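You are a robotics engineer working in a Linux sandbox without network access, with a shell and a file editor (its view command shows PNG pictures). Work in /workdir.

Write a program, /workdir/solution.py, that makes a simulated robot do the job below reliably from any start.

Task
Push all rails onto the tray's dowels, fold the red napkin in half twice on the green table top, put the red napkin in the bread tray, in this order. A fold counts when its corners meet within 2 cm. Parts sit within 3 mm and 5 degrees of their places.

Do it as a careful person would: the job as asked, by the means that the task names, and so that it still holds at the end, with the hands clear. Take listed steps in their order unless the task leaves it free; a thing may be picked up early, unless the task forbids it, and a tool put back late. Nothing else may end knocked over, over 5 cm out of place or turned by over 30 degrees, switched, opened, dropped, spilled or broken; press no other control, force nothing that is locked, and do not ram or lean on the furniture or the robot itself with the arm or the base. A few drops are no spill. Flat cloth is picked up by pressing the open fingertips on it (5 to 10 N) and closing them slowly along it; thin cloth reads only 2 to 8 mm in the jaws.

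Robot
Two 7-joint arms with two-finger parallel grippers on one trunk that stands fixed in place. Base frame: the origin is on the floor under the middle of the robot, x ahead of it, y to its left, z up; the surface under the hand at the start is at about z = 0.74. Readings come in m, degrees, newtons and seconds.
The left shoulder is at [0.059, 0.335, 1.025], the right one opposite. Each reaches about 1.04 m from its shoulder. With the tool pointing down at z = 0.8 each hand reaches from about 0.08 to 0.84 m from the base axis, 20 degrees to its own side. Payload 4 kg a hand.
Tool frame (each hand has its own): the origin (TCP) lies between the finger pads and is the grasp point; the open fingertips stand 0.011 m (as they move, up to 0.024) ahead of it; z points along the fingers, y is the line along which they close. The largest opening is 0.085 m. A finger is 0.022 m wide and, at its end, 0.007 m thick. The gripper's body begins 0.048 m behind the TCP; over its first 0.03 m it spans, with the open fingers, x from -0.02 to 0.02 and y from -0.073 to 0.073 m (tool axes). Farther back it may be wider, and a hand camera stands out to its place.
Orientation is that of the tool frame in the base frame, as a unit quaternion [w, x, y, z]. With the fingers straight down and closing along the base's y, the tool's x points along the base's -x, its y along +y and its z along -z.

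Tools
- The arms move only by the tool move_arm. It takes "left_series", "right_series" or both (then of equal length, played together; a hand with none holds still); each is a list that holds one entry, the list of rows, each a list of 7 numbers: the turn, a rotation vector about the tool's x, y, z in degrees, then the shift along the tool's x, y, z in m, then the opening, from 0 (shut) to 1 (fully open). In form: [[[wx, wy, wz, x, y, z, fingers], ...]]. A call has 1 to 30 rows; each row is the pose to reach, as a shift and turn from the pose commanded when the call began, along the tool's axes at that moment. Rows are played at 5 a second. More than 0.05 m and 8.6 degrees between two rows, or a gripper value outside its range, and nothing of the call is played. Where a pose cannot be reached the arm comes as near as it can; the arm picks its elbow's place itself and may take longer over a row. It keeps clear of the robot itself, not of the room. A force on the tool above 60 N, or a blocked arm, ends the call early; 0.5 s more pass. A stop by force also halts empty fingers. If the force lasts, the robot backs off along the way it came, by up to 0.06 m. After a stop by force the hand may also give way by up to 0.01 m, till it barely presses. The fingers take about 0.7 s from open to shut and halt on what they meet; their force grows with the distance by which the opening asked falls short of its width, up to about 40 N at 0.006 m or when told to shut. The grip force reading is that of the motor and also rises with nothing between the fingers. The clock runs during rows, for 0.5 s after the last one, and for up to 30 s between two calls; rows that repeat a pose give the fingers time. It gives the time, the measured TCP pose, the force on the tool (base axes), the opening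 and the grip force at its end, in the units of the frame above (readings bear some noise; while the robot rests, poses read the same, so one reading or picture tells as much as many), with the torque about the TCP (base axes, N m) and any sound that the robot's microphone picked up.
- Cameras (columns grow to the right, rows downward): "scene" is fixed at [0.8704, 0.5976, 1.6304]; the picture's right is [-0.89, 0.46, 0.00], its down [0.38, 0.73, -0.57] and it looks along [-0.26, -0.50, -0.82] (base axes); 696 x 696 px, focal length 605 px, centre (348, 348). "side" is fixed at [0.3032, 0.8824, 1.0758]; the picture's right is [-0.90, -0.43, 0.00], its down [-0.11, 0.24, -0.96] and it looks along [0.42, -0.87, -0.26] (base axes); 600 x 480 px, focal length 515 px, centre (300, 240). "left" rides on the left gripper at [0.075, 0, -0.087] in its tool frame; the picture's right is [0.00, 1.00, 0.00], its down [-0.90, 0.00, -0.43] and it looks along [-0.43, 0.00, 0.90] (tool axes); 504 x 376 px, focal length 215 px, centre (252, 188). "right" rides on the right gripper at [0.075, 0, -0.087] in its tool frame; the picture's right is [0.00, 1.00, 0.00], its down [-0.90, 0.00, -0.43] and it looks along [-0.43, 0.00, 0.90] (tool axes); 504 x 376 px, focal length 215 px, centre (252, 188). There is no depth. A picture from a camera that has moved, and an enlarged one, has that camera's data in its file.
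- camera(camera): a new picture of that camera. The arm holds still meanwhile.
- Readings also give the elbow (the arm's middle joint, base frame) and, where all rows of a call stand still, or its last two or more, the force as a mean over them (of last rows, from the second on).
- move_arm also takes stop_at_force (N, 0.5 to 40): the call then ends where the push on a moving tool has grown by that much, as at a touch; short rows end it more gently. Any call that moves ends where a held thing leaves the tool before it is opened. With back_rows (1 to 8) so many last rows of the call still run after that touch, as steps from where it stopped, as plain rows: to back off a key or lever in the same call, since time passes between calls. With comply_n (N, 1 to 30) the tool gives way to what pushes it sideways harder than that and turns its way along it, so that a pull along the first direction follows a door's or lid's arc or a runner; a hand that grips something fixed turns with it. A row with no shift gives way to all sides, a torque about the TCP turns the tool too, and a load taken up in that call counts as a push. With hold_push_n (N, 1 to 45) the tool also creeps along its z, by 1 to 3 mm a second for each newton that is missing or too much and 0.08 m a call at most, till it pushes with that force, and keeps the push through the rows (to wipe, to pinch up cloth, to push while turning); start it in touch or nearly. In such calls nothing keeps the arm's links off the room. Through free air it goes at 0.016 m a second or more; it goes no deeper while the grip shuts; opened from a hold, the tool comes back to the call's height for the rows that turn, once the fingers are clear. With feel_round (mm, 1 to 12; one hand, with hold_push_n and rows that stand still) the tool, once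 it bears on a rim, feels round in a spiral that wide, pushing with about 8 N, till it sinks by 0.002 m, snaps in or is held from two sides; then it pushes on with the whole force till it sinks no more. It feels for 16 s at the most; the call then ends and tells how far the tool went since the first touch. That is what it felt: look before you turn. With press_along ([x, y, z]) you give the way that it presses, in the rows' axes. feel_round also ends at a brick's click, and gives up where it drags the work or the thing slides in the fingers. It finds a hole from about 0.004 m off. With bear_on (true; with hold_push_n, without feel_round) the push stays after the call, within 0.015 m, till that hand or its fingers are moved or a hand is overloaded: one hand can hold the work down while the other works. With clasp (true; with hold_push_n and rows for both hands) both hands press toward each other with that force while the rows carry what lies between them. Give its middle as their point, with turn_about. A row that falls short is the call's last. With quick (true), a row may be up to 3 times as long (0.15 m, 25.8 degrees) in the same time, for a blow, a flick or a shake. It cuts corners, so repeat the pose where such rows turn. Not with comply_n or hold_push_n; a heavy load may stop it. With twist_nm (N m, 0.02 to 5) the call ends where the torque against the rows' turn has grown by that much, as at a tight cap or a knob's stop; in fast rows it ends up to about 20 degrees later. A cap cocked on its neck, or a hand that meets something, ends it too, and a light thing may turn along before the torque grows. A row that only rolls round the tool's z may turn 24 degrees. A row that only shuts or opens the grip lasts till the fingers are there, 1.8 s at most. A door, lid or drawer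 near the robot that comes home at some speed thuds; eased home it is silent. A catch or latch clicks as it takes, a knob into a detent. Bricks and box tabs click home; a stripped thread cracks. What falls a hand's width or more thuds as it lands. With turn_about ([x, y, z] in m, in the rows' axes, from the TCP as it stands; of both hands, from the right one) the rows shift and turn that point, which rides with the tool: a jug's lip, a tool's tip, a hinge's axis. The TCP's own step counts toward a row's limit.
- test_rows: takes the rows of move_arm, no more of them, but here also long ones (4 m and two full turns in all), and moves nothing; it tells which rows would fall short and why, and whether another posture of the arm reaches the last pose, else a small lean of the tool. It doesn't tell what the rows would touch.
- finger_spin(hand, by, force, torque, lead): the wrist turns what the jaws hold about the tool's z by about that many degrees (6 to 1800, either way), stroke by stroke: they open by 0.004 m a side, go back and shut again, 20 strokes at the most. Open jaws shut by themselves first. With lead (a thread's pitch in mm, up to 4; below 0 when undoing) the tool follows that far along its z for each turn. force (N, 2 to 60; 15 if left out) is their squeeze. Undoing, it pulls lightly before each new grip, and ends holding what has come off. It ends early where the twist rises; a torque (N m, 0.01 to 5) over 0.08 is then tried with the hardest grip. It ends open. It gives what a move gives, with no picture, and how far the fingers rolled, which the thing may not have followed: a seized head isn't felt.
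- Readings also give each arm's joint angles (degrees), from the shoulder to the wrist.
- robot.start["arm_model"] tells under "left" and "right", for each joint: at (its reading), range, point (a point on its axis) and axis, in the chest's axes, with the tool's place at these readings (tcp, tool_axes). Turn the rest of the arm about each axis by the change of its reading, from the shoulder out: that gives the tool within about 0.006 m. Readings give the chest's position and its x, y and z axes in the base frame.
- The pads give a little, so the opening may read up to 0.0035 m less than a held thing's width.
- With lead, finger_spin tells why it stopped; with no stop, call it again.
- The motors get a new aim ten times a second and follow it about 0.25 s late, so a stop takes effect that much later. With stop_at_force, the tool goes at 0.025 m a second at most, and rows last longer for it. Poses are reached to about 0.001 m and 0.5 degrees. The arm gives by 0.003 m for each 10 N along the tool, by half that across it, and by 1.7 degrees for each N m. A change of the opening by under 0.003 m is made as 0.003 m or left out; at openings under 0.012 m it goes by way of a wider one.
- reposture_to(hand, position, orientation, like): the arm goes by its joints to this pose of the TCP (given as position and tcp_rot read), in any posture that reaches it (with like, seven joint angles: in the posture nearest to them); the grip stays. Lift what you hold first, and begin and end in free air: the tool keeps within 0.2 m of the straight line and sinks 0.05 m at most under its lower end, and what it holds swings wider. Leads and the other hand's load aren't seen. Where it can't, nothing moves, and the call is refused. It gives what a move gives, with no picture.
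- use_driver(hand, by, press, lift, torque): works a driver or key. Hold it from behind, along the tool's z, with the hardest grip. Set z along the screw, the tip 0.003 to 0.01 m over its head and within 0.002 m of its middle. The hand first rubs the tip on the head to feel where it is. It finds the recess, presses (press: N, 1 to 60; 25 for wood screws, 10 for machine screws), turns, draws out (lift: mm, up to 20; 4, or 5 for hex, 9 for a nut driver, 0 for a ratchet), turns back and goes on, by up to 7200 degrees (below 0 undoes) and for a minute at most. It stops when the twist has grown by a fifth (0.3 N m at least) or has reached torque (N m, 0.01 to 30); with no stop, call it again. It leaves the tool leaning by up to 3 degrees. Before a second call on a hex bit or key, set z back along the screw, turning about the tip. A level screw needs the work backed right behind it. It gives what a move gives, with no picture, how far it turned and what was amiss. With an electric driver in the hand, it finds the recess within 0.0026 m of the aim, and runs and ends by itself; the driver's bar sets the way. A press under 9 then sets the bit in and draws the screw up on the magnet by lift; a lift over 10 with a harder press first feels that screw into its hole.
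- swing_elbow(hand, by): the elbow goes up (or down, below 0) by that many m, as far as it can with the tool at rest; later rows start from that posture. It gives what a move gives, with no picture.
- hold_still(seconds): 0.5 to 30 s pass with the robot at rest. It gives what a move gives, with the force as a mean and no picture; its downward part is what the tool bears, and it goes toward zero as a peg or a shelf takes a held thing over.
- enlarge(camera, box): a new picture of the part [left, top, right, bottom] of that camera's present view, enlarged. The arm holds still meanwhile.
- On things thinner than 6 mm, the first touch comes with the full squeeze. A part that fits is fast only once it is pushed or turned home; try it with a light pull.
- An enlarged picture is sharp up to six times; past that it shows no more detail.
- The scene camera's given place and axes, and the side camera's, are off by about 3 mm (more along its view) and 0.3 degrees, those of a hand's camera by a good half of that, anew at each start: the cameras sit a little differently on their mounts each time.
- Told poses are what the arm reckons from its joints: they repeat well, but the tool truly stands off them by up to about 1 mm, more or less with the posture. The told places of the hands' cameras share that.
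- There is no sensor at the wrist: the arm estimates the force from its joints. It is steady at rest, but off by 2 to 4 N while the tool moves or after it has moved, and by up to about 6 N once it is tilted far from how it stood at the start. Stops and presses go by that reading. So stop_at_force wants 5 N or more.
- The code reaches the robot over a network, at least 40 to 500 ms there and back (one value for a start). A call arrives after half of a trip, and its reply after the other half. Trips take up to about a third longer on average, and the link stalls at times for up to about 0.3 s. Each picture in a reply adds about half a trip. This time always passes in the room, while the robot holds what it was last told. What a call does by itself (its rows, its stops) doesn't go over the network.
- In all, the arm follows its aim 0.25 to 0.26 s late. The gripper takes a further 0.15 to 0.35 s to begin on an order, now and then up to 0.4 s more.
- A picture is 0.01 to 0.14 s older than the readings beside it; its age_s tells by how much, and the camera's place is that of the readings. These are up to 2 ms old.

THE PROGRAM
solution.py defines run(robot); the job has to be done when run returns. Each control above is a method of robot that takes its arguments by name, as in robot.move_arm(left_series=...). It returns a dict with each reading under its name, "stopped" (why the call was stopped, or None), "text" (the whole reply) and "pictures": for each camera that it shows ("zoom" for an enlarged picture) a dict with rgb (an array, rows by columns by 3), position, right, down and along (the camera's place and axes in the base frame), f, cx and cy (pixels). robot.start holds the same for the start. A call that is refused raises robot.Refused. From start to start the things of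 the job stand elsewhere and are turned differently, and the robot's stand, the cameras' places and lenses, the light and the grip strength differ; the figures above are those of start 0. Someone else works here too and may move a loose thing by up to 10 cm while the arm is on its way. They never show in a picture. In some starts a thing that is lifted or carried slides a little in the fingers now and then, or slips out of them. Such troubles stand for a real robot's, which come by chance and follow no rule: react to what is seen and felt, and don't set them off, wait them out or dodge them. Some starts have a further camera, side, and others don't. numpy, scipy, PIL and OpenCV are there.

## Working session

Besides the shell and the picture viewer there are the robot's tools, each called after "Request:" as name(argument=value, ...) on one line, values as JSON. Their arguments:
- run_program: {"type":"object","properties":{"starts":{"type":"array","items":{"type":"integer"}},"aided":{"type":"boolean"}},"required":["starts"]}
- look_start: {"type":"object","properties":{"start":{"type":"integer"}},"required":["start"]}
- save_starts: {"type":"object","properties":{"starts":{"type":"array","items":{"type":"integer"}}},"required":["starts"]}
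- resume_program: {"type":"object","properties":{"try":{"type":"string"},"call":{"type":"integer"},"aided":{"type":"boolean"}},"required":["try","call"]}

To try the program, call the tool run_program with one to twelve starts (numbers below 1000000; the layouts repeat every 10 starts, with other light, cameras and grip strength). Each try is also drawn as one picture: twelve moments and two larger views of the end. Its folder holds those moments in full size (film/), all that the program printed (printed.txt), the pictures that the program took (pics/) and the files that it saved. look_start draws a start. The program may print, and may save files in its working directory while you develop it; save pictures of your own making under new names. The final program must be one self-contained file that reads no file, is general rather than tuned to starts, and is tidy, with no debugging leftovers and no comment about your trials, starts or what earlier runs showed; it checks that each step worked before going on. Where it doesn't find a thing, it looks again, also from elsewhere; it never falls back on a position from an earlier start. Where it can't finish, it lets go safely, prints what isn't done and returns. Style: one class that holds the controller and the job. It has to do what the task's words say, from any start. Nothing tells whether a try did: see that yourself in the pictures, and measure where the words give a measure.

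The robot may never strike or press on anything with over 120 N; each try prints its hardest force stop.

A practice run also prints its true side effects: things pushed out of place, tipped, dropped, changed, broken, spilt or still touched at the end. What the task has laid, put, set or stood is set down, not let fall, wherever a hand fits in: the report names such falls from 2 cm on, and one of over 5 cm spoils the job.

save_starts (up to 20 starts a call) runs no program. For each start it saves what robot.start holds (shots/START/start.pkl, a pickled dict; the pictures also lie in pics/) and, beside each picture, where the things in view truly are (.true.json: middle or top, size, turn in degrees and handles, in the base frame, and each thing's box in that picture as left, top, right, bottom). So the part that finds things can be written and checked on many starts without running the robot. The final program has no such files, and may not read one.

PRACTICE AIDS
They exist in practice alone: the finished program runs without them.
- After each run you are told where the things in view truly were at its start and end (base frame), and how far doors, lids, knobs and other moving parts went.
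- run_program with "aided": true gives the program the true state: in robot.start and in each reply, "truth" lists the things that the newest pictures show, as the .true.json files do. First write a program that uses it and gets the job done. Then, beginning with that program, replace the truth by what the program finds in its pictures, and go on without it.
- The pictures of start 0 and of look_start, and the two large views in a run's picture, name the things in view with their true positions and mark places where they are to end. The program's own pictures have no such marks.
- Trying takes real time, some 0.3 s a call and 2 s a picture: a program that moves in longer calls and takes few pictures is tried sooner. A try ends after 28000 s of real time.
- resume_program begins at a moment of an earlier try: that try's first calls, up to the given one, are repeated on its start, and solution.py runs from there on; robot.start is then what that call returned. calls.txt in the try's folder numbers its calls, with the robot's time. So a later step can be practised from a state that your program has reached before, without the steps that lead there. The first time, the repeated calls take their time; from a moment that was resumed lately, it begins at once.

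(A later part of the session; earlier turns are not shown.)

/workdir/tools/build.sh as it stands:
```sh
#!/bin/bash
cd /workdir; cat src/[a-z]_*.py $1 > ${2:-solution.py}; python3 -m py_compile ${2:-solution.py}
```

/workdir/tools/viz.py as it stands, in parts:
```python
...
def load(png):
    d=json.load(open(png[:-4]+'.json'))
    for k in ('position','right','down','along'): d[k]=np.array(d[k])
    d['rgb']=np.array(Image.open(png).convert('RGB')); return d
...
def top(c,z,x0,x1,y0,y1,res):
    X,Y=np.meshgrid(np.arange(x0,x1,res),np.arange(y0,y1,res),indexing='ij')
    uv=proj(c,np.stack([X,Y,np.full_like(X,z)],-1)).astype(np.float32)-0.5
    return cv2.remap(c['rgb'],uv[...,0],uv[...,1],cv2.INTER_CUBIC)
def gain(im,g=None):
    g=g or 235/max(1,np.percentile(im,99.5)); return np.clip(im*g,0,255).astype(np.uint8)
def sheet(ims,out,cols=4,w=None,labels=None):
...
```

```bash
cd /workdir && cat src/d_rails.py
```

```text
    # ------------------------------------------------------------------ the tray

    def lookout(self, hand):
        """The way to a hand's resting place, from where its camera looks down on the table."""
        return Way(np.array([0.62, 0.14 + 0.26 * SIDE[hand], self.table_z + 0.25]),
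                   tool(0, 25), 1.0)

    def survey(self, aside=0.0):
        """Pictures of the table from both hands and from the scene camera."""
        paths = {hand: [self.rise(hand, 0.13), self.lookout(hand)] for hand in HANDS}
        for ways in paths.values():
            ways[1].p[1] += aside
        self.travel(paths)
        views = [self.look(camera) for camera in (*HANDS, "scene")]
        self.map_table(views)
        return views

    def find_tray(self, views):
        """Find the tray anywhere in these views."""
        wood = self.mapped(views, "tray", TRAY_TOP) > 0
        wood = largest(morph(wood & self.table, cv2.MORPH_OPEN, 6))
        evidence = np.where(self.mapped(views, "green", TRAY_TOP) > 0, -1.0, wood)
        for _, pose in self.find_rectangles(evidence, {"tray": TRAY_SIZE[:2]}, 0.45, 1):
            if self.tray is not None and pose.R[:, 0] @ self.tray.R[:, 0] < 0:
                pose = Pose(pose.p, turn(UP, 180) @ pose.R)
            pose = Pose(pose.p + (TRAY_TOP - TRAY_SIZE[2] / 2) * UP, pose.R)
            pose, support = self.fit_box(views, pose, TRAY_SIZE, "tray", "green",
                                         [0.05, 0.05, 0, 0, 0, 10], 0.02)
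            if min(support[:2].max(), support[2:].max()) > 0.15 or self.seated:
                self.tray = pose
                return
        raise Setback("the tray is not in view")

    def track_tray(self, views, radius=0.012):
        """Refine the tray's pose from close views; True if two of its edges confirm it."""
        pose, support = self.fit_box(views, self.tray, TRAY_SIZE, "tray", "green",
                                     [0.01, 0.01, 0, 0, 0, 3], radius)
        confirmed = min(support[:2].max(), support[2:].max()) > 0.1 and support.sum() > 0.45
        if confirmed:
            self.tray = pose
        return confirmed

    def view_tray(self):
        """A picture from above the tray, which is looked for again if it is not there."""
        for attempt in range(3):
            above = np.r_[self.tray.p[:2] - [0.03, 0], self.table_z + 0.22]
            self.travel({"right": [self.rise("right", 0.12), Way(above, tool(0, 25))]})
            view = self.look("right")
            if self.track_tray([view], 0.02):
                return view
            self.find_tray([view, self.look("scene")][:2 if attempt else 1])
        raise Setback("the tray cannot be made out")

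    def measure_tray(self):
        """Find the tray; its known size gives the table's height, its dowels its far end."""
        for aside in (0.0, -0.2, 0.2, 0.0):
            try:
                self.find_tray(self.survey(aside))
                view = self.view_tray()
                break
            except Setback as setback:
                print("Looking again:", setback)
        else:
            raise Setback("the tray was not found")
        self.map_table([view])
        pose, support = self.fit_box([view], self.tray, TRAY_SIZE, "tray", "green",
                                     [0.02, 0.02, 0.02, 0, 0, 3], 0.015)
        if support[:2].min() > 0.3:
            self.tray, self.table_z = pose, pose.p[2] - TRAY_TOP + TRAY_SIZE[2] / 2
        grey = cv2.GaussianBlur(view["light"], (0, 0), 0.7)
        relief = np.sqrt(cv2.blur((grey - cv2.medianBlur(grey, 5)) ** 2, (9, 9)))
        _, x, _ = SLOTS["divider"]
        dowels = np.array([[[end * x, side * RAIL_HOLE["short"], 0.02] for side in (-1, 1)]
                           for end in (1, -1)])
        ahead, behind = sample(relief, project(view, self.tray.p + dowels @ self.tray.R.T)).sum(1)
        if behind > 2 * ahead:
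            self.tray = Pose(self.tray.p, turn(UP, 180) @ self.tray.R)

    def slot_pose(self, slot, tray=None):
        """Where a slot's rail sits; its x is the heading from which the hand brings it."""
        tray = self.tray if tray is None else tray
        kind, x, y = SLOTS[slot]
        pose = compose(tray, Pose(np.array([x, y, TRAY_SIZE[2] / 2 + 0.015]),
                                  turn(UP, 90 if kind == "short" else 0)))
        if pose.R[:, 0] @ level(-90 if kind == "short" else 0) < 0:
            pose = Pose(pose.p, turn(UP, 180) @ pose.R)
        return pose

    def slot_in_reach(self, slot, tray=None):
        grasp = self.rail_grasp(SLOTS[slot][0], self.slot_pose(slot, tray))
        return self.spare_reach("right", grasp.p + 0.04 * UP, grasp.R)

    def handle(self):
        """The dowel (tray frame) by which the tray is slid: a near one, away from the napkin."""
        end = -np.sign(self.tray.R[0, 0])
        return np.array([end * SLOTS["far"][1], end * RAIL_HOLE["short"], 0.0])

    def slide_tray(self, by):
        """Lift the tray's near end by a dowel, clear of the table's edge, and slide it."""
        hand, R = "right", tool(heading_of(self.tray.R[:, 0] * np.sign(self.tray.R[0, 0])))
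        height = self.table_z + TRAY_TOP + TIP + 0.003

        def dowel():
            return np.r_[(self.tray.p + self.tray.R @ self.handle())[:2], height]

        self.travel({hand: [self.rise(hand, 0.11), Way(dowel() + 0.05 * UP, R, 0.36)]})
        self.track_tray([self.look(hand)], 0.006)
        if self.move(hand, dowel(), step=0.015, stop_at_force=10):
            self.shift(hand, 0.05 * UP)
            raise Setback("the fingers met something beside the dowel")
        self.move(hand, opening=0.0)
        held = 0.004 < self.gap(hand) < 0.011
        if held:
            there = self.aim[hand].p
            self.play({hand: [Way(there + 0.006 * UP), Way(there + by + 0.006 * UP),
                              Way(there + by)]}, step=0.016, rows=2)
            self.tray = Pose(self.tray.p + by, self.tray.R)
        self.move(hand, opening=0.36)
        self.shift(hand, 0.06 * UP)
        if not held:
            raise Setback("the dowel was missed")

    def draw_tray_near(self, slots):
        """Slide the tray toward the robot until these slots are in reach."""
        for _ in range(4):
            if min(self.slot_in_reach(slot) for slot in slots) > 0:
                return
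            self.view_tray()
            if self.tray_home is None:
                self.tray_home = self.tray
            way = unit(self.tray.R @ (self.handle() * [1.85, 1, 0]))
            for distance in np.arange(0.01, 0.3, 0.004):
                tray = Pose(self.tray.p + distance * way, self.tray.R)
                if (min(self.slot_in_reach(slot, tray) for slot in slots) > 0.008
                        or self.inside_table(tray.p) < 0.07):
                    break
            self.slide_tray(distance * way)
            self.view_tray()
        raise Setback("the tray's far dowels stay out of reach")

    def put_tray_back(self):
        for _ in range(4):
            if self.tray_home is None:
                return
            self.view_tray()
            if np.linalg.norm(self.tray.p[:2] - self.tray_home.p[:2]) < 0.02:
                self.tray_home = None
                return
            self.slide_tray((self.tray_home.p - self.tray.p
                             + (self.tray_home.R - self.tray.R) @ self.handle()) * [1, 1, 0])
        raise Setback("the tray does not go back to its place")

    # ------------------------------------------------------------------ the rails

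    def find_rails(self, views):
        """The loose rails on the table."""
        seen, green = (self.mapped(views, name, 0.027) for name in ("rail", "green"))
        free = morph(self.table, cv2.MORPH_DILATE, 3) & ~footprint(self.tray, *TRAY_SIZE[:2] + 0.03)
        evidence = np.where(green > 0, -1.0, (seen > 0) & free)
        sizes = {kind: size[:2] for kind, size in RAIL_SIZE.items()}
        return [Rail(kind, Pose(pose.p + 0.015 * UP, pose.R), True)
                for kind, pose in self.find_rectangles(evidence, sizes, 0.85, 5)]

    @staticmethod
    def rail_grasp(kind, pose):
        """The hand's pose on a rail: leaning along it, with the hole ahead in the camera's view."""
        ahead = 0.012 if kind == "long" else 0.0
        return Pose(pose.p + pose.R @ [ahead, 0, 0.016], pose.R @ tool(0, RAIL_LEAN))

    def facing(self, hand, rail):
        """The rail's pose, turned end for end if the hand reaches it better so, and the reach."""
        options = []
        for half_turns in (0, 1):
            pose = Pose(rail.pose.p, turn(UP, 180 * half_turns) @ rail.pose.R)
            grasp = self.rail_grasp(rail.kind, pose)
            if abs(heading_of(pose.R[:, 0])) < 125:
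                options.append((self.spare_reach(hand, grasp.p + 0.07 * UP, grasp.R), pose))
        return max(options, key=lambda option: option[0])

    def pick_rail(self, hand, rail):
        """Take a standing rail and lift it. Gives its pose in the tool's frame."""
        size, pose = RAIL_SIZE[rail.kind], self.facing(hand, rail)[1]
        other = HANDS[hand == "left"]
        grasp = self.rail_grasp(rail.kind, pose)
        self.travel({hand: [self.rise(hand, 0.11), Way(grasp.p + 0.075 * UP, grasp.R, 0.5)],
                     other: [self.rise(other, 0.11), self.lookout(other)]})
        for _ in range(3):
            view = self.look(hand)
            found, support = self.fit_box([view], pose, size, "rail", "green",
                                          [0.02, 0.01, 0, 0, 0, 4], 0.012)
            hole = self.find_hole(view, found, RAIL_HOLE[rail.kind], 0.008)
            if support[:2].max() < 0.3 or support[:2].min() < 0.1 or hole is None:
                raise Setback("the rail is not where it was seen")
            moved, pose = np.linalg.norm(found.p - pose.p), found
            grasp = self.rail_grasp(rail.kind, pose)
            if moved < 0.006:
                break
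            self.travel({hand: [Way(grasp.p + 0.075 * UP, grasp.R)]})
        self.play({hand: [Way(grasp.p + 0.04 * UP, grasp.R, 0.34), Way(grasp.p)]},
                  step=0.02, settle=1)
        self.move(hand, opening=0.0)
        if not 0.012 < self.gap(hand) < 0.019:
            raise Setback("the jaws did not close on the rail")
        there = self.pose(hand)
        along = unit(np.cross(UP, there.R[:, 1]))
        middle = there.p + along * (along @ (pose.p - there.p))
        pose = Pose(np.r_[middle[:2], self.table_z + 0.015], turn(UP, heading_of(along)))
        return compose(inverse(there), pose)

    def rail_in_hand(self, kind, held, slid):
        """Measure the held rail's pose in the tool's frame; `slid`: it may have sunk or tilted."""
        view = self.look("right", [126, 0, 378, 188])
        there, size, mark = self.pose("right"), RAIL_SIZE[kind], np.array([RAIL_HOLE[kind], 0, 0.015])
        freedom = [0.02, 0.003, 0.01 * slid, 0, 5 * slid, 1]
        pose, _ = self.fit_box([view], compose(there, held), size, "rail", "backdrop", freedom, 0.005)
        hole = self.find_hole(view, pose, mark[0], 0.025)
        if hole is None:
            raise Setback("the rail has slid far in the fingers")
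        pose, support = self.fit_box([view], pose, size, "rail", "backdrop", freedom, 0.002,
                                     [(view, mark, hole)])
        if support[:2].min() < 0.08:
            raise Setback("the held rail cannot be made out")
        return compose(inverse(there), pose), view

    def staging_place(self, kind, views):
        """A free place for a rail that both hands reach."""
        things = sum(self.mapped(views, name, 0.0) for name in ("rail", "tray", "napkin")) > 0
        things = morph(things & (self.mapped(views, "green", 0.0) == 0), cv2.MORPH_OPEN, 1)
        room = cv2.distanceTransform((self.table & ~things).astype(np.uint8), cv2.DIST_L2, 5) * CELL
        middles = self.grid[::5, ::5][room[::5, ::5] > 0.022] + (self.table_z + 0.015) * UP
        best, half = (0.0, None), RAIL_SIZE[kind][0] / 2
        for heading in np.arange(-40.0, 41.0, 5.0) if len(middles) else ():
            R = turn(UP, heading)
            grasp = self.rail_grasp(kind, Pose(middles, R))
            line = middles[:, None] + np.linspace(-half, half, 25)[:, None] * R[:, 0]
            spare = [self.spare_reach(hand, grasp.p + 0.07 * UP, grasp.R) for hand in HANDS]
            score = np.min([*spare, sample(room, cells(line)).min(1) - 0.02], 0)
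            score = np.minimum(score, 0.02) + 0.01 * spare[1] - 1e-5 * abs(heading)
            if score.max() > best[0]:
                best = score.max(), Pose(middles[np.argmax(score)], R)
        return best[1]

    def lay_rail(self, hand, held, pose):
        """Carry the held rail to a pose on the table, set it down and let go."""
        goal = compose(pose, inverse(held))
        self.travel({hand: [self.rise(hand, 0.085), Way(goal.p + 0.054 * UP, goal.R),
                            Way(goal.p + 0.012 * UP)]}, step=0.035)
        self.move(hand, goal.p - 0.004 * UP, step=0.004, stop_at_force=6)
        self.move(hand, opening=0.34)
        self.shift(hand, 0.05 * UP, step=0.025)

    def fetch_rail(self, kind, aside):
        """Get a rail of this kind into the right hand, by way of the left one if need be."""
        views = self.survey(aside)
        rails = self.find_rails(views)
        wanted = [rail for rail in rails if rail.kind == kind]
        if not wanted:
            raise Setback("no %s rail is in view" % kind)
        rail = max(wanted, key=lambda rail: self.facing("right", rail)[0])
        if self.facing("right", rail)[0] < 0:
            place = self.staging_place(kind, views)
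            if place is None or self.facing("left", rail)[0] < 0:
                raise Setback("the rail cannot be passed to the right hand")
            self.lay_rail("left", self.pick_rail("left", rail), place)
            rail = Rail(kind, place, True)
        return self.pick_rail("right", rail)

    def seat_rail(self, slot, held):
        """Bring the held rail over its dowels, line it up by eye and push it home."""
        hand, kind = "right", SLOTS[slot][0]
        held, _ = self.rail_in_hand(kind, held, False)
        as_gripped, (as_seen, _) = held, self.rail_in_hand(kind, held, True)
        for attempt in range(5):
            seat = self.slot_pose(slot)
            inward = unit((self.tray.p - seat.p) * [1, 1, 0]) * (-1 if slot == "divider" else 1)
            goal = compose(seat, inverse(held))
            beside = goal.p + 0.03 * inward + 0.045 * UP
            if self.spare_reach(hand, beside, goal.R) < 0:
                beside = goal.p + 0.045 * UP
            ways = [Way(beside, goal.R)]
            if attempt == 0:
                ways = [self.rise(hand, 0.115), Way(np.r_[beside[:2], self.table_z + 0.115], goal.R),
                        *ways]
            self.travel({hand: ways}, step=0.04, settle=1)
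            now_seen, close = self.rail_in_hand(kind, as_seen, True)
            slide = compose(inverse(as_seen), now_seen)
            if np.linalg.norm(slide.p) > 0.0012 or np.linalg.norm(rotvec(slide.R)) > 0.8:
                held = compose(as_gripped, slide)
            if not self.track_tray([self.look(hand), close]):
                self.view_tray()
                continue
            goal = compose(self.slot_pose(slot), inverse(held))
            if kind == "long":
                goal.p[:] -= 0.0003 * inward
            self.trim(hand, Pose(goal.p + (DOWEL + 0.012) * UP, goal.R))
            self.shift(hand, -(DOWEL + 0.012 + 0.006) * UP, step=0.005, stop_at_force=9)
            if self.pose(hand).p[2] < goal.p[2] + 0.003:
                self.shift(hand, -0.003 * UP, step=0.0015)
                self.move(hand, self.pose(hand).p + 0.003 * UP, opening=0.34)
                self.shift(hand, 0.075 * UP, step=0.025, settle=1)
                self.aim[hand] = self.pose(hand)
                return
            self.move(hand, goal.p + 0.045 * UP, step=0.015)
        raise Setback("the rail does not go onto its dowels")

    def check_seat(self, slot):
        """Look whether the rail sits in its slot."""
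        view, kind = self.look("right"), SLOTS[slot][0]
        self.track_tray([view], 0.006)
        seat = self.slot_pose(slot)
        pose, support = self.fit_box([view], seat, RAIL_SIZE[kind], "rail", "backdrop",
                                     [0.005, 0.005, 0, 0, 0, 3], 0.005)
        off = compose(inverse(seat), pose)
        if (support[:2].max() < 0.25 or np.linalg.norm(off.p) > 0.003
                or np.linalg.norm(rotvec(off.R)) > 2):
            raise Setback("the rail does not sit in the %s slot" % slot)

    def build_tray(self):
        """Push the five rails on; for those out of reach the tray is drawn nearer meanwhile."""
        self.measure_tray()
        shorts = sorted((slot for slot in SLOTS if SLOTS[slot][0] == "short"),
                        key=lambda slot: -self.slot_pose(slot).p[0])
        for slot in (*shorts, "right", "left"):
            for attempt in range(8):
                try:
                    if slot in shorts[:2]:
                        self.draw_tray_near([slot])
                    else:
                        self.put_tray_back()
                    held = self.fetch_rail(SLOTS[slot][0], (0.0, 0.12, -0.12)[attempt % 3])
                    self.seat_rail(slot, held)
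                    self.check_seat(slot)
                    self.seated.add(slot)
                    break
                except Setback as setback:
                    print("The %s rail, once more: %s" % (slot, setback))
                    self.let_go()
            else:
                raise Setback("the %s rail is not on its dowels" % slot)

    def let_go(self):
        for hand in HANDS:
            self.aim[hand] = self.pose(hand)
            if self.opening[hand] < 0.1:
                if self.gap(hand) > 0.004:
                    self.move(hand, np.r_[self.aim[hand].p[:2], self.table_z + 0.025], stop_at_force=6)
                self.move(hand, opening=0.4)
```

```bash
cd /workdir && cat tools/viz.py tools/pics.py tools/off1.py src/probe_base.py; ls runs/*/pics | head -80; ls shots/0 shots/0/*
```

```text
import numpy as np, json, cv2, glob, pickle
from PIL import Image
def load(png):
    d=json.load(open(png[:-4]+'.json'))
    for k in ('position','right','down','along'): d[k]=np.array(d[k])
    d['rgb']=np.array(Image.open(png).convert('RGB')); return d
def proj(c,P):
    P=np.asarray(P,float)-c['position']; z=P@c['along']
    return np.stack([c['cx']+c['f']*(P@c['right'])/z,c['cy']+c['f']*(P@c['down'])/z],-1)
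def back(c,uv,z):
    uv=np.asarray(uv,float); d=c['along']+((uv[...,0:1]-c['cx'])*c['right']+(uv[...,1:2]-c['cy'])*c['down'])/c['f']
    return c['position']+d*((z-c['position'][2])/d[...,2:3])
def top(c,z,x0,x1,y0,y1,res):
    X,Y=np.meshgrid(np.arange(x0,x1,res),np.arange(y0,y1,res),indexing='ij')
    uv=proj(c,np.stack([X,Y,np.full_like(X,z)],-1)).astype(np.float32)-0.5
    return cv2.remap(c['rgb'],uv[...,0],uv[...,1],cv2.INTER_CUBIC)
def gain(im,g=None):
    g=g or 235/max(1,np.percentile(im,99.5)); return np.clip(im*g,0,255).astype(np.uint8)
def sheet(ims,out,cols=4,w=None,labels=None):
    ims=[np.array(Image.open(i).convert('RGB')) if isinstance(i,str) else i for i in ims]
    ims=[np.dstack([i]*3) if i.ndim==2 else i for i in ims]
    if w: ims=[cv2.resize(i,(w,int(i.shape[0]*w/i.shape[1])),interpolation=cv2.INTER_AREA) for i in ims]
    H=max(i.shape[0] for i in ims); W=max(i.shape[1] for i in ims); rows=-(-len(ims)//cols)
    S=np.zeros((H*rows,W*min(cols,len(ims)),3),np.uint8)
    for j,i in enumerate(ims):
        i=np.ascontiguousarray(i).copy()
        if labels: cv2.putText(i,str(labels[j]),(3,14),0,0.45,(255,255,0),1)
        S[j//cols*H:j//cols*H+i.shape[0],j%cols*W:j%cols*W+i.shape[1]]=i
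    Image.fromarray(S).save(out)
import sys; sys.path.insert(0,'/workdir/tools')
from viz import *
import os
run=sys.argv[1]; pat=sys.argv[2] if len(sys.argv)>2 else ''; cols=int(sys.argv[3]) if len(sys.argv)>3 else 4; w=int(sys.argv[4]) if len(sys.argv)>4 else 400
import re
d=glob.glob(f'/workdir/runs/{run}*')[0]
fs=[f for f in sorted(glob.glob(d+'/pics/*.png')+glob.glob(d+'/*.png')+glob.glob(d+'/*.jpg')) if re.search(pat,os.path.basename(f)) and not os.path.basename(f).startswith(('000_','film'))]
print([os.path.basename(f) for f in fs])
sheet([gain(np.array(Image.open(f).convert('RGB'))) for f in fs],'/tmp/m.png',cols,w,[os.path.basename(f)[:-4] for f in fs])
import sys,time; sys.path[:0]=['/workdir/tools','/tmp']
import viz, pickle, json, numpy as np
from sol import *
np.set_printoptions(precision=4,suppress=True)
class R: pass
ims=[]
for i in range(20):
    r=R(); r.start=pickle.load(open(f'/workdir/shots/{i}/start.pkl','rb')); j=Job(r); t0=time.time()
    V=[j.classify(c,r.start['pictures'][c]) for c in ('left','right','scene')]
    j.map_table(V); t1=time.time()
    T=json.load(open(f'/workdir/shots/{i%10+10*(i%10 in(4,6,7))}/pics/000_scene.true.json'))['things']
    j.find_tray(V); t2=time.time(); rails=j.find_rails(V); t3=time.time()
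    ty=[t for t in T if 'inside' in t['name']][0]['top'][1]
    out=[]
    for t in T:
        if 'rail' in t['name']:
            b=min(rails,key=lambda r:np.linalg.norm(r.pose.p-t['centre'])); d=(b.pose.p-t['centre'])*1000
            out.append('%s%s(%.0f,%.0f,%.0f)'%(b.kind[0],'' if b.kind in t['name'] else '!!!',d[0],d[1],wrap(heading_of(b.pose.R[:,0])-t['yaw'],180)))
    rows,cols=np.nonzero(j.table)
    print(i,'tray',np.round((j.tray.p[:2]-[0.71,ty])*1000,1),round(heading_of(j.tray.R[:,0]),2),len(rails),' '.join(out),'table',np.round([0.3+rows.min()*CELL,0.3+rows.max()*CELL,-1+cols.min()*CELL-ty-.335,-1+cols.max()*CELL-ty-.335],3),'%.1f %.1f %.1f'%(t1-t0,t2-t1,t3-t2))
    if i in (3,14):
        for v in V: ims.append(np.dstack([v['napkin']*255+v['rail']*110+v['tray']*230,v['green']*140+v['tray']*200,v['rail']*255]).astype(np.uint8))
viz.sheet(ims,'/tmp/m.png',3,450)
import numpy as np, pickle, time, json
from scipy.spatial.transform import Rotation as Rot
np.set_printoptions(precision=4,suppress=True,linewidth=200)
def quatR(q): return Rot.from_quat([q[1],q[2],q[3],q[0]]).as_matrix()
DOWN=np.diag([-1.,1.,-1.])
def Rz(d): return Rot.from_euler('z',d,degrees=True).as_matrix()
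def tool(yaw=0,lean=0,roll=0): return Rz(yaw)@DOWN@Rot.from_euler('y',lean,degrees=True).as_matrix()@Rot.from_euler('x',roll,degrees=True).as_matrix()
class B:
    def __init__(s,robot):
        s.r=robot; s.last=robot.start; s.g={h:min(1,robot.start[h+'_finger_gap']/0.085) for h in('left','right')}
        for h in s.g:
            if s.g[h]<0.22: s.g[h]=0
        s.aim={h:s.pose(h) for h in s.g}
    def pose(s,h): return np.array(s.last[h+'_position']),quatR(s.last[h+'_tcp_rot'])
    def multi(s,T,step=0.045,n=1,hold=0,quiet=False,**kw):
        """T: hand -> list of (p,R,g)"""
        cur={h:(*s.aim[h],s.g[h]) for h in T}; seq={h:[] for h in T}
        for i in range(len(next(iter(T.values())))):
            tg={}; m=n
            for h in T:
                p,R,g=T[h][i]; p0,R0,g0=cur[h]
                tg[h]=(p0 if p is None else np.array(p,float),R0 if R is None else R,g0 if g is None else g)
                m=max(m,int(np.ceil(np.linalg.norm(tg[h][0]-p0)/step)),int(np.ceil(np.degrees(Rot.from_matrix(R0.T@tg[h][1]).magnitude())/8)))
            for h in T:
                p0,R0,g0=cur[h]; p,R,g=tg[h]; rv=Rot.from_matrix(R0.T@R).as_rotvec()
                for k in range(1,m+1): seq[h].append((p0+(p-p0)*k/m,R0@Rot.from_rotvec(rv*k/m).as_matrix(),g0+(g-g0)*k/m))
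                cur[h]=tg[h]
        for h in T: seq[h]+=[seq[h][-1]]*hold
        N=len(seq[h]); t=time.time()
        for a in range(0,N,30):
            args={}
            for h in T:
                p0,R0=s.aim[h]
                args[h+'_series']=[[[*map(float,Rot.from_matrix(R0.T@R).as_rotvec(degrees=True)),*map(float,R0.T@(p-p0)),float(np.clip(g,0,1))] for p,R,g in seq[h][a:a+30]]]
            s.last=s.r.move_arm(**args,**kw)
            for h in T:
                p,R,g=seq[h][a:a+30][-1]; s.g[h]=g; s.aim[h]=(p,R)
                if s.last['stopped'] or 'hold_push_n' in kw or 'comply_n' in kw: s.aim[h]=s.pose(h)
            if s.last['stopped']: break
        if not quiet:
          for h in T:
            q,Q=s.pose(h); p,R,g=seq[h][-1]
            print('go',h[0],p,'err',np.round((q-p)*1000,1),np.round(Rot.from_matrix(Q@R.T).as_rotvec(degrees=True),2),'F',s.last[h+'_ft_force'],'gap',s.last[h+'_finger_gap'],s.last[h+'_grip_force'],'J',np.round(s.last[h+'_joint angles']).astype(int),'t',s.last['time'],'real %.1f'%(time.time()-t),(s.last['stopped'] or '')[:90],s.extra())
        return s.last
    def extra(s):
        return [l for l in s.last['text'].split('\n') if not any(l.startswith(k) for k in ('stop','time','left_','right_','chest','left joints','right joints'))] or ''
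    def go(s,h,p=None,R=None,g=None,**kw): return s.multi({h:[(p,R,g)]},**kw)
    def rel(s,h,d,**kw): return s.go(h,s.aim[h][0]+np.array(d),**kw)
    def cam(s,*cs):
        for c in cs: r=s.r.camera(camera=c)
        return r
    def truth(s,name,cam='scene'):
        return [t for t in s.r.camera(camera=cam)['truth'] if name in t['name']]
runs/002_start0/pics:
000_left.json
000_left.png
000_right.json
000_right.png
000_scene.json
000_scene.png
000_side.json
000_side.png
006_right.json
006_right.png
007_zoom.json
007_zoom.png
008_zoom.json
008_zoom.png
010_right.json
010_right.png
011_zoom.json
011_zoom.png
014_right.json
014_right.png
015_zoom.json
015_zoom.png
019_left.json
019_left.png
020_zoom.json
020_zoom.png
021_zoom.json
021_zoom.png

runs/003_start0/pics:
000_left.json
000_left.png
000_right.json
000_right.png
000_scene.json
000_scene.png
000_side.json
000_side.png
004_right.json
004_right.png
006_right.json
006_right.png
008_right.json
008_right.png
010_right.json
010_right.png
011_side.json
011_side.png
014_right.json
014_right.png
015_scene.json
015_scene.png
016_zoom.json
016_zoom.png
018_right.json
018_right.png
020_right.json
020_right.png
024_right.json
024_right.png
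025_side.json
025_side.png
026_scene.json
026_scene.png
028_scene.json
028_scene.png
034_scene.json
034_scene.png
036_scene.json
036_scene.png
037_right.json
037_right.png
038_side.json
038_side.png
040_scene.json
040_scene.png
043_right.json
043_right.png

shots/0/start.pkl

shots/0:
pics
start.pkl

shots/0/pics:
000_left.json
000_left.png
000_left.true.json
000_right.json
000_right.png
000_right.true.json
000_scene.json
000_scene.png
000_scene.true.json
000_side.json
000_side.png
000_side.true.json
```

View /workdir/start0/pics/000_scene.png

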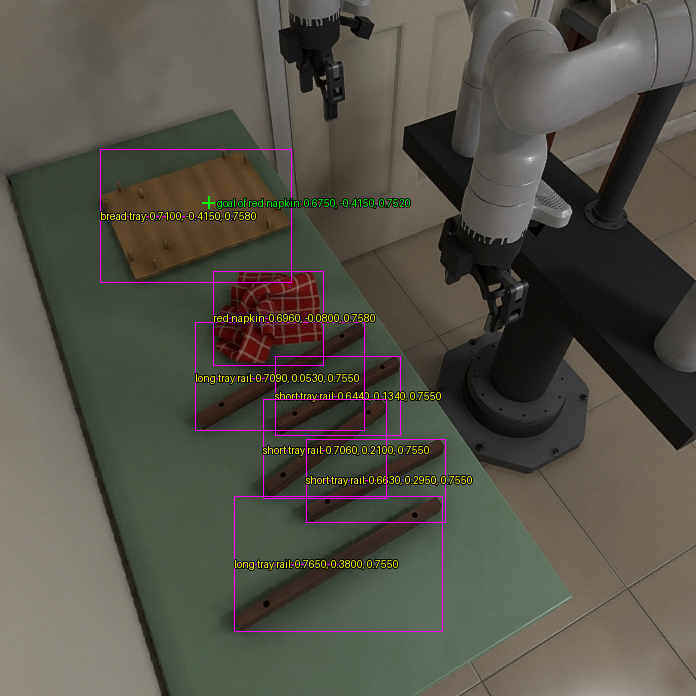

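```bash
cd /workdir && for f in runs/00[2-5]*/pics/0[0-9][0-9]_{right,zoom}.json; do python3 - "$f" <<'E'
import json,sys,numpy as np
d=json.load(open(sys.argv[1])); print(sys.argv[1],np.round(d['position'],3),np.round(d['along'],2),round(d['f']))
E
done; cat shots/0/pics/000_scene.true.json | head -c 3000
```

```text
runs/002_start0/pics/000_right.json [ 0.417 -0.233  1.134] [ 0.43 -0.   -0.9 ] 215
runs/002_start0/pics/006_right.json [ 0.625 -0.416  1.018] [ 0.43 -0.   -0.9 ] 215
runs/002_start0/pics/010_right.json [ 0.546 -0.541  0.927] [ 0.43  0.   -0.9 ] 215
runs/002_start0/pics/014_right.json [ 0.604 -0.101  1.068] [ 0.43  0.   -0.9 ] 215
runs/003_start0/pics/000_right.json [ 0.417 -0.233  1.134] [ 0.43 -0.   -0.9 ] 215
runs/003_start0/pics/004_right.json [0.675 0.136 0.981] [-0.01 -0.   -1.  ] 215
runs/003_start0/pics/006_right.json [0.675 0.136 0.882] [-0.01 -0.   -1.  ] 215
runs/003_start0/pics/008_right.json [0.675 0.136 0.884] [-0.01 -0.   -1.  ] 215
runs/003_start0/pics/010_right.json [0.675 0.136 0.963] [-0.01 -0.   -1.  ] 215
runs/003_start0/pics/014_right.json [ 0.581 -0.447  0.931] [-0.    0.01 -1.  ] 215
runs/003_start0/pics/018_right.json [ 0.554 -0.447  0.926] [-0.    0.01 -1.  ] 215
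runs/003_start0/pics/020_right.json [ 0.554 -0.447  0.896] [-0.    0.01 -1.  ] 215
runs/003_start0/pics/024_right.json [ 0.554 -0.45   0.89 ] [ 0.    0.01 -1.  ] 215
runs/003_start0/pics/037_right.json [ 0.47  -0.456  0.887] [ 0.01  0.01 -1.  ] 215
runs/003_start0/pics/043_right.json [ 0.492 -0.457  0.988] [-0.1   0.01 -0.99] 215
runs/004_start0/pics/000_right.json [ 0.417 -0.233  1.134] [ 0.43 -0.   -0.9 ] 215
runs/004_start0/pics/018_right.json [ 0.555 -0.447  0.895] [-0.    0.01 -1.  ] 215
runs/004_start0/pics/021_right.json [ 0.555 -0.447  0.895] [-0.    0.01 -1.  ] 215
runs/004_start0/pics/023_right.json [ 0.555 -0.447  0.9  ] [-0.    0.01 -1.  ] 215
runs/004_start0/pics/025_right.json [ 0.555 -0.447  0.895] [ 0.    0.01 -1.  ] 215
runs/004_start0/pics/027_right.json [ 0.555 -0.447  0.9  ] [-0.    0.01 -1.  ] 215
runs/004_start0/pics/030_right.json [ 0.554 -0.447  0.895] [ 0.    0.01 -1.  ] 215
runs/004_start0/pics/032_right.json [ 0.554 -0.447  0.9  ] [-0.    0.01 -1.  ] 215
runs/004_start0/pics/034_right.json [ 0.555 -0.446  0.894] [ 0.    0.01 -1.  ] 215
runs/004_start0/pics/036_right.json [ 0.555 -0.446  0.895] [ 0.  0. -1.] 215
runs/004_start0/pics/039_right.json [ 0.554 -0.446  0.895] [ 0.  0. -1.] 215
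runs/004_start0/pics/041_right.json [ 0.554 -0.446  0.895] [ 0.  0. -1.] 215
runs/004_start0/pics/045_right.json [ 0.458 -0.447  0.891] [ 0.01  0.   -1.  ] 215
runs/004_start0/pics/047_right.json [ 0.491 -0.446  0.89 ] [-0.11 -0.   -0.99] 215
runs/004_start0/pics/049_right.json [ 0.491 -0.446  0.89 ] [-0.11 -0.01 -0.99] 215
runs/004_start0/pics/053_right.json [ 0.497 -0.446  0.988] [-0.14 -0.   -0.99] 215
runs/005_start0/pics/000_right.json [ 0.417 -0.233  1.134] [ 0.43 -0.   -0.9 ] 215
runs/005_start0/pics/011_right.json [ 0.555 -0.447  0.895] [ 0.    0.01 -1.  ] 215
runs/005_start0/pics/014_right.json [ 0.555 -0.447  0.9  ] [-0.    0.01 -1.  ] 215
runs/005_start0/pics/016_right.json [ 0.554 -0.447  0.895] [ 0.    0.01 -1.  ] 215
runs/005_start0/pics/018_right.json [ 0.555 -0.447  0.9  ] [-0.    0.01 -1.  ] 215
runs/005_start0/pics/021_right.json [ 0.554 -0.447  0.895] [ 0.  0. -1.] 215
runs/005_start0/pics/023_right.json [ 0.554 -0.447  0.9  ] [-0.    0.01 -1.  ] 215
runs/005_start0/pics/025_right.json [ 0.554 -0.446  0.893] [ 0. -0. -1.] 215
runs/005_start0/pics/028_right.json [ 0.554 -0.447  0.9  ] [-0.    0.01 -1.  ] 215
runs/005_start0/pics/034_right.json [ 0.445 -0.447  0.895] [ 0.    0.01 -1.  ] 215
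runs/005_start0/pics/039_right.json [ 0.367 -0.131  0.773] [ 0.03  0.07 -1.  ] 215
runs/002_start0/pics/007_zoom.json [ 0.625 -0.416  1.018] [ 0.43 -0.   -0.9 ] 356
runs/002_start0/pics/008_zoom.json [ 0.625 -0.416  1.018] [ 0.43 -0.   -0.9 ] 215
runs/002_start0/pics/011_zoom.json [ 0.546 -0.541  0.927] [ 0.43  0.   -0.9 ] 808
runs/002_start0/pics/015_zoom.json [ 0.604 -0.101  1.068] [ 0.43  0.   -0.9 ] 367
runs/002_start0/pics/020_zoom.json [0.586 0.295 0.937] [ 0.43  0.   -0.9 ] 808
runs/002_start0/pics/021_zoom.json [0.87  0.598 1.63 ] [-0.26 -0.5  -0.82] 3006
runs/003_start0/pics/016_zoom.json [ 0.581 -0.447  0.931] [-0.    0.01 -1.  ] 660
runs/005_start0/pics/041_zoom.json [0.303 0.882 1.076] [ 0.42 -0.87 -0.26] 2576
{"time_s": 0.0, "things": [{"name": "short tray rail", "centre": [0.644, 0.134, 0.755], "size": [0.234, 0.016, 0.03], "yaw": 4.0, "tilt": 0, "foot_top_z": [0.74, 0.77], "box": [275, 356, 400, 435]}, {"name": "short tray rail", "centre": [0.663, 0.295, 0.755], "size": [0.234, 0.016, 0.03], "yaw": -179.0, "tilt": 0, "foot_top_z": [0.74, 0.77], "box": [306, 439, 445, 522]}, {"name": "short tray rail", "centre": [0.706, 0.21, 0.755], "size": [0.234, 0.016, 0.03], "yaw": 12.0, "tilt": 0, "foot_top_z": [0.74, 0.77], "box": [263, 399, 386, 498]}, {"name": "long tray rail", "centre": [0.709, 0.053, 0.755], "size": [0.328, 0.016, 0.03], "yaw": 8.0, "tilt": 0, "foot_top_z": [0.74, 0.77], "box": [195, 322, 364, 430]}, {"name": "long tray rail", "centre": [0.765, 0.38, 0.755], "size": [0.328, 0.016, 0.03], "yaw": 3.0, "tilt": 0, "foot_top_z": [0.74, 0.77], "box": [234, 496, 442, 631]}, {"name": "red napkin", "centre": [0.696, -0.08, 0.758], "corners": [[0.616, 0.012, 0.741], [0.572, -0.12, 0.767], [0.688, -0.214, 0.741], [0.79, -0.048, 0.748]], "top_z": 0.804, "own_corners":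 [[0.727, -0.055, 0.741], [0.767, -0.117, 0.759], [0.688, -0.214, 0.741], [0.616, 0.012, 0.741]], "lies_open": 0.32, "box": [213, 271, 323, 365]}, {"name": "green table top", "top": [0.77, -0.08, 0.74], "size": [1.28, 0.52], "yaw": -90.0}, {"name": "bread tray inside", "top": [0.675, -0.415, 0.752], "size": [0.232, 0.222], "yaw": -90.0}, {"name": "bread tray", "centre": [0.71, -0.415, 0.758], "size": [0.27, 0.33, 0.036], "yaw": -90.0, "tilt": 0, "foot_top_z": [0.74, 0.776], "box": [100, 149, 291, 282]}]}
```

```bash
cd /workdir && python3 - <<'E'
import sys; sys.path.insert(0,'tools')
from viz import *
ims=[]
for f in ['runs/002_start0/pics/007_zoom.png','runs/003_start0/pics/014_right.png']:
  c=load(f)
  for z in (0.752,):
    res=0.0005
    t=gain(top(c,z,0.53,0.89,-0.565,-0.265,res)).copy()
    for x in (-0.156,0.086,0.156):
        for y in (-0.085,0.085):
            cv2.circle(t,(int(round((-0.415+y+0.565)/res)),int(round((0.71+x-0.53)/res))),8,(0,255,255),1)
    for x in (-0.12,0.12):
        for y in (-0.126,0.126):
            cv2.circle(t,(int(round((-0.415+y+0.565)/res)),int(round((0.71+x-0.53)/res))),8,(0,255,255),1)
    cv2.rectangle(t,(int((-0.55+0.565)/res),int((0.545-0.53)/res)),(int((-0.28+0.565)/res),int((0.875-0.53)/res)),(255,0,255),1)
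    ims.append(t)
sheet(ims,'/tmp/m.png',2)
E
```

```text
(no output)
```

View /tmp/m.png

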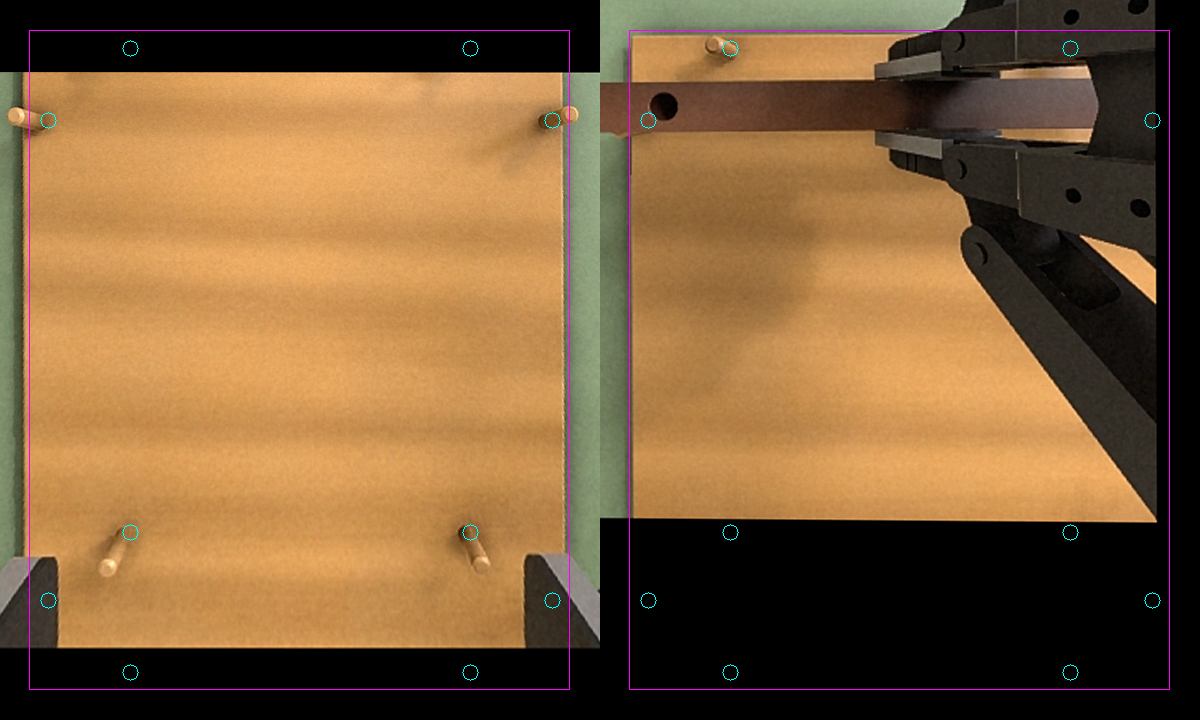

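```bash
cd /workdir && mkdir -p dev && cat > dev/trace.py <<'E'


# ======================= development tracing (not part of the final file)
import time as _time, functools as _ft, traceback as _tb
np.set_printoptions(precision=4, suppress=True, linewidth=220)
class _Spy:
    def __init__(s, r):
        s._r = r; s.start = r.start; s.Refused = r.Refused; s.n = 0; s.t = r.start.get("time", 0); s.truth = r.start.get("truth"); s.last = r.start
    def __getattr__(s, name):
        f = getattr(s._r, name)
        def g(**k):
            s.n += 1
            out = f(**k)
            s.t = out.get("time", s.t)
            if out.get("truth") is not None: s.truth = out["truth"]
            if name == "move_arm":
                s.last = out
                extra = [l for l in out["text"].split("\n") if l and not l.startswith(("stop", "time", "left_", "right_", "chest", "left joints", "right joints"))]
                if out["stopped"] or extra: print("      [%d] %s %s" % (s.n, (out["stopped"] or "")[:110], str(extra)[:260] if extra else ""))
            return out
        return g
def _fmt(x):
    if isinstance(x, Pose):
        e = Rotation.from_matrix(x.R).as_euler("ZYX", degrees=True)
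        return "P(%s|%s)" % (np.round(x.p, 4), np.round(e, 1))
    if isinstance(x, dict): return "view" if "rgb" in x else "{%s}" % ", ".join("%s: %s" % (k, _fmt(v)) for k, v in x.items())
    if isinstance(x, (list, tuple)): return "(" + ", ".join(_fmt(i) for i in x[:8]) + ")"
    if isinstance(x, np.ndarray): return str(np.round(x, 4)) if x.size < 13 else "arr%s" % (x.shape,)
    if isinstance(x, float): return "%.4f" % x
    return str(x)
_depth = [0]
def _wrap(name):
    f = getattr(Job, name)
    @_ft.wraps(f)
    def g(self, *a, **k):
        pad = "  " * _depth[0]
        if name in _ENTER: print("%s> %s %s  [call %d t=%.0f]" % (pad, name, _fmt(a)[:200], self.robot.n, self.robot.t))
        _depth[0] += 1; t0 = _time.process_time()
        try:
            r = f(self, *a, **k)
        except Setback as e:
            print("%s! %s: %s [call %d]" % (pad, name, e, self.robot.n)); raise
        finally:
            _depth[0] -= 1
        if r is not None or name not in _ENTER: print("%s< %s = %s [call %d cpu %.1f]" % (pad, name, _fmt(r)[:600], self.robot.n, _time.process_time() - t0))
        if name in _AFTER: _AFTER[name](self, pad, r, *a)
        return r
    setattr(Job, name, g)
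def _true(self, name):
    return [t for t in (self.robot.truth or []) if name in t["name"] and "centre" in t]
def _tray(self, pad, r, *a):
    t = _true(self, "bread tray")
    if t and self.tray is not None: print(pad, "  tray", _fmt(self.tray), "err mm", np.round((self.tray.p - t[0]["centre"])[:2] * 1000, 1), "true yaw", t[0]["yaw"], "tilt", t[0]["tilt"], "table_z %.4f" % self.table_z)
def _rails(self, pad, r, *a):
    print(pad, "  true:", [(t["name"][0], t["centre"], t["yaw"], t["tilt"]) for t in _true(self, "rail")])
_ENTER = set("measure_tray slide_tray draw_tray_near put_tray_back pick_rail lay_rail fetch_rail seat_rail check_seat let_go".split())
_AFTER = dict(find_tray=_tray, track_tray=_tray, measure_tray=_tray, find_rails=_rails, check_seat=_rails)
for _n in sorted(_ENTER | set(_AFTER) | set("fit_box find_hole rail_in_hand staging_place".split())):
    if hasattr(Job, _n): _wrap(_n)
def run(robot):
    job = Job(_Spy(robot))
    try:
        _main(job)
    except Exception:
        _tb.print_exc(file=__import__("sys").stdout)
    print("END call", job.robot.n, "t", job.robot.t)
def _main(job):
    job.run()
E
tools/build.sh dev/trace.py && echo ok
```

```text
ok
```

Request:
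run_program(starts=[0], aided=true)

```text
start 0: the program ran to its end; ended at 172 s after 131 calls; force stops 0; side effects: none; picture: runs/007_start0/film.png
truly, at the start (base frame, m): short tray rail middle [0.644, 0.134, 0.755], turned 4.0 degrees; short tray rail middle [0.663, 0.295, 0.755], turned -179.0 degrees; short tray rail middle [0.706, 0.21, 0.755], turned 12.0 degrees; long tray rail middle [0.709, 0.053, 0.755], turned 8.0 degrees; long tray rail middle [0.765, 0.38, 0.755], turned 3.0 degrees; red napkin middle [0.696, -0.08, 0.758], its own corners [[0.727, -0.055, 0.741], [0.767, -0.117, 0.759], [0.688, -0.214, 0.741], [0.616, 0.012, 0.741]], 32% lying open; green table top top [0.77, -0.08, 0.74], turned -90.0 degrees; bread tray inside top [0.675, -0.415, 0.752], turned -90.0 degrees; bread tray middle [0.71, -0.415, 0.758], turned -90.0 degrees
truly, at the end (base frame, m): short tray rail middle [0.76, -0.462, 0.767], turned -93.0 degrees; short tray rail middle [0.599, -0.485, 0.796], turned 180.0 degrees; short tray rail middle [0.603, -0.487, 0.766], turned 0.0 degrees; long tray rail middle [0.709, 0.053, 0.755], turned 8.0 degrees; long tray rail middle [0.765, 0.38, 0.755], turned 3.0 degrees; red napkin middle [0.696, -0.08, 0.758], its own corners [[0.727, -0.055, 0.741], [0.767, -0.117, 0.759], [0.688, -0.214, 0.741], [0.616, 0.012, 0.741]], 32% lying open; green table top top [0.77, -0.08, 0.74], turned -90.0 degrees; bread tray inside top [0.569, -0.453, 0.751], turned -93.0 degrees
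97 0.0557 0.7541]|[8. 0. 0.]), True), (long, P([ 0.5    -0.128   0.7541]|[-90.   0.   0.]), True)) [call 121 cpu 1.5]
     true: [('s', [0.76, -0.462, 0.767], -93.0, 0), ('s', [0.599, -0.485, 0.796], 180.0, 0), ('s', [0.603, -0.487, 0.766], 0.0, 0), ('l', [0.709, 0.053, 0.755], 8.0, 0), ('l', [0.765, 0.38, 0.755], 3.0, 0)]
! fetch_rail: no short rail is in view [call 121]
The divider rail, once more: no short rail is in view
> let_go ()  [call 121 t=157]
> draw_tray_near ((divider))  [call 121 t=157]
> fetch_rail (short, 0.0000)  [call 121 t=157]
  < find_rails = ((long, P([0.7659 0.3809 0.7541]|[4. 0. 0.]), True), (long, P([0.7108 0.0545 0.7541]|[8. 0. 0.]), True), (short, P([0.5031 0.0849 0.7541]|[-88.   0.   0.]), True)) [call 125 cpu 0.8]
     true: [('s', [0.76, -0.462, 0.767], -93.0, 0), ('s', [0.599, -0.485, 0.796], 180.0, 0), ('s', [0.603, -0.487, 0.766], 0.0, 0), ('l', [0.709, 0.053, 0.755], 8.0, 0), ('l', [0.765, 0.38, 0.755], 3.0, 0)]
  > pick_rail (right, (short, P([0.5031 0.0849 0.7541]|[-88.   0.   0.]), True))  [call 125 t=161]
    < fit_box = (P([0.4912 0.0845 0.7541]|[90.3  0.   0. ]), [0.8103 0.     0.     0.    ]) [call 127 cpu 0.0]
    < find_hole = None [call 127 cpu 0.0]
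  ! pick_rail: the rail is not where it was seen [call 127]
! fetch_rail: the rail is not where it was seen [call 127]
The divider rail, once more: the rail is not where it was seen
> let_go ()  [call 127 t=167]
> draw_tray_near ((divider))  [call 127 t=167]
> fetch_rail (short, 0.1200)  [call 127 t=167]
  < find_rails = ((long, P([0.7096 0.0538 0.7541]|[8. 0. 0.]), True), (long, P([0.7643 0.3842 0.7541]|[2. 0. 0.]), True), (long, P([0.499  0.034  0.7541]|[-90.   0.   0.]), True)) [call 131 cpu 0.8]
     true: [('s', [0.76, -0.462, 0.767], -93.0, 0), ('s', [0.599, -0.485, 0.796], 180.0, 0), ('s', [0.603, -0.487, 0.766], 0.0, 0), ('l', [0.709, 0.053, 0.755], 8.0, 0), ('l', [0.765, 0.38, 0.755], 3.0, 0)]
! fetch_rail: no short rail is in view [call 131]
The divider rail, once more: no short rail is in view
> let_go ()  [call 131 t=171]
Traceback (most recent call last):
  File "solution.py", line 881, in run
    _main(job)
    ~~~~~^^^^^
  File "solution.py", line 886, in _main
    job.run()
    ~~~~~~~^^
  File "solution.py", line 814, in run
    self.build_tray()
    ~~~~~~~~~~~~~~~^^
  File "solution.py", line 803, in build_tray
    raise Setback("the %s rail is not on its dowels" % slot)
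<run_path>.Setback: the divider rail is not on its dowels
END call 131 t 171.2
```

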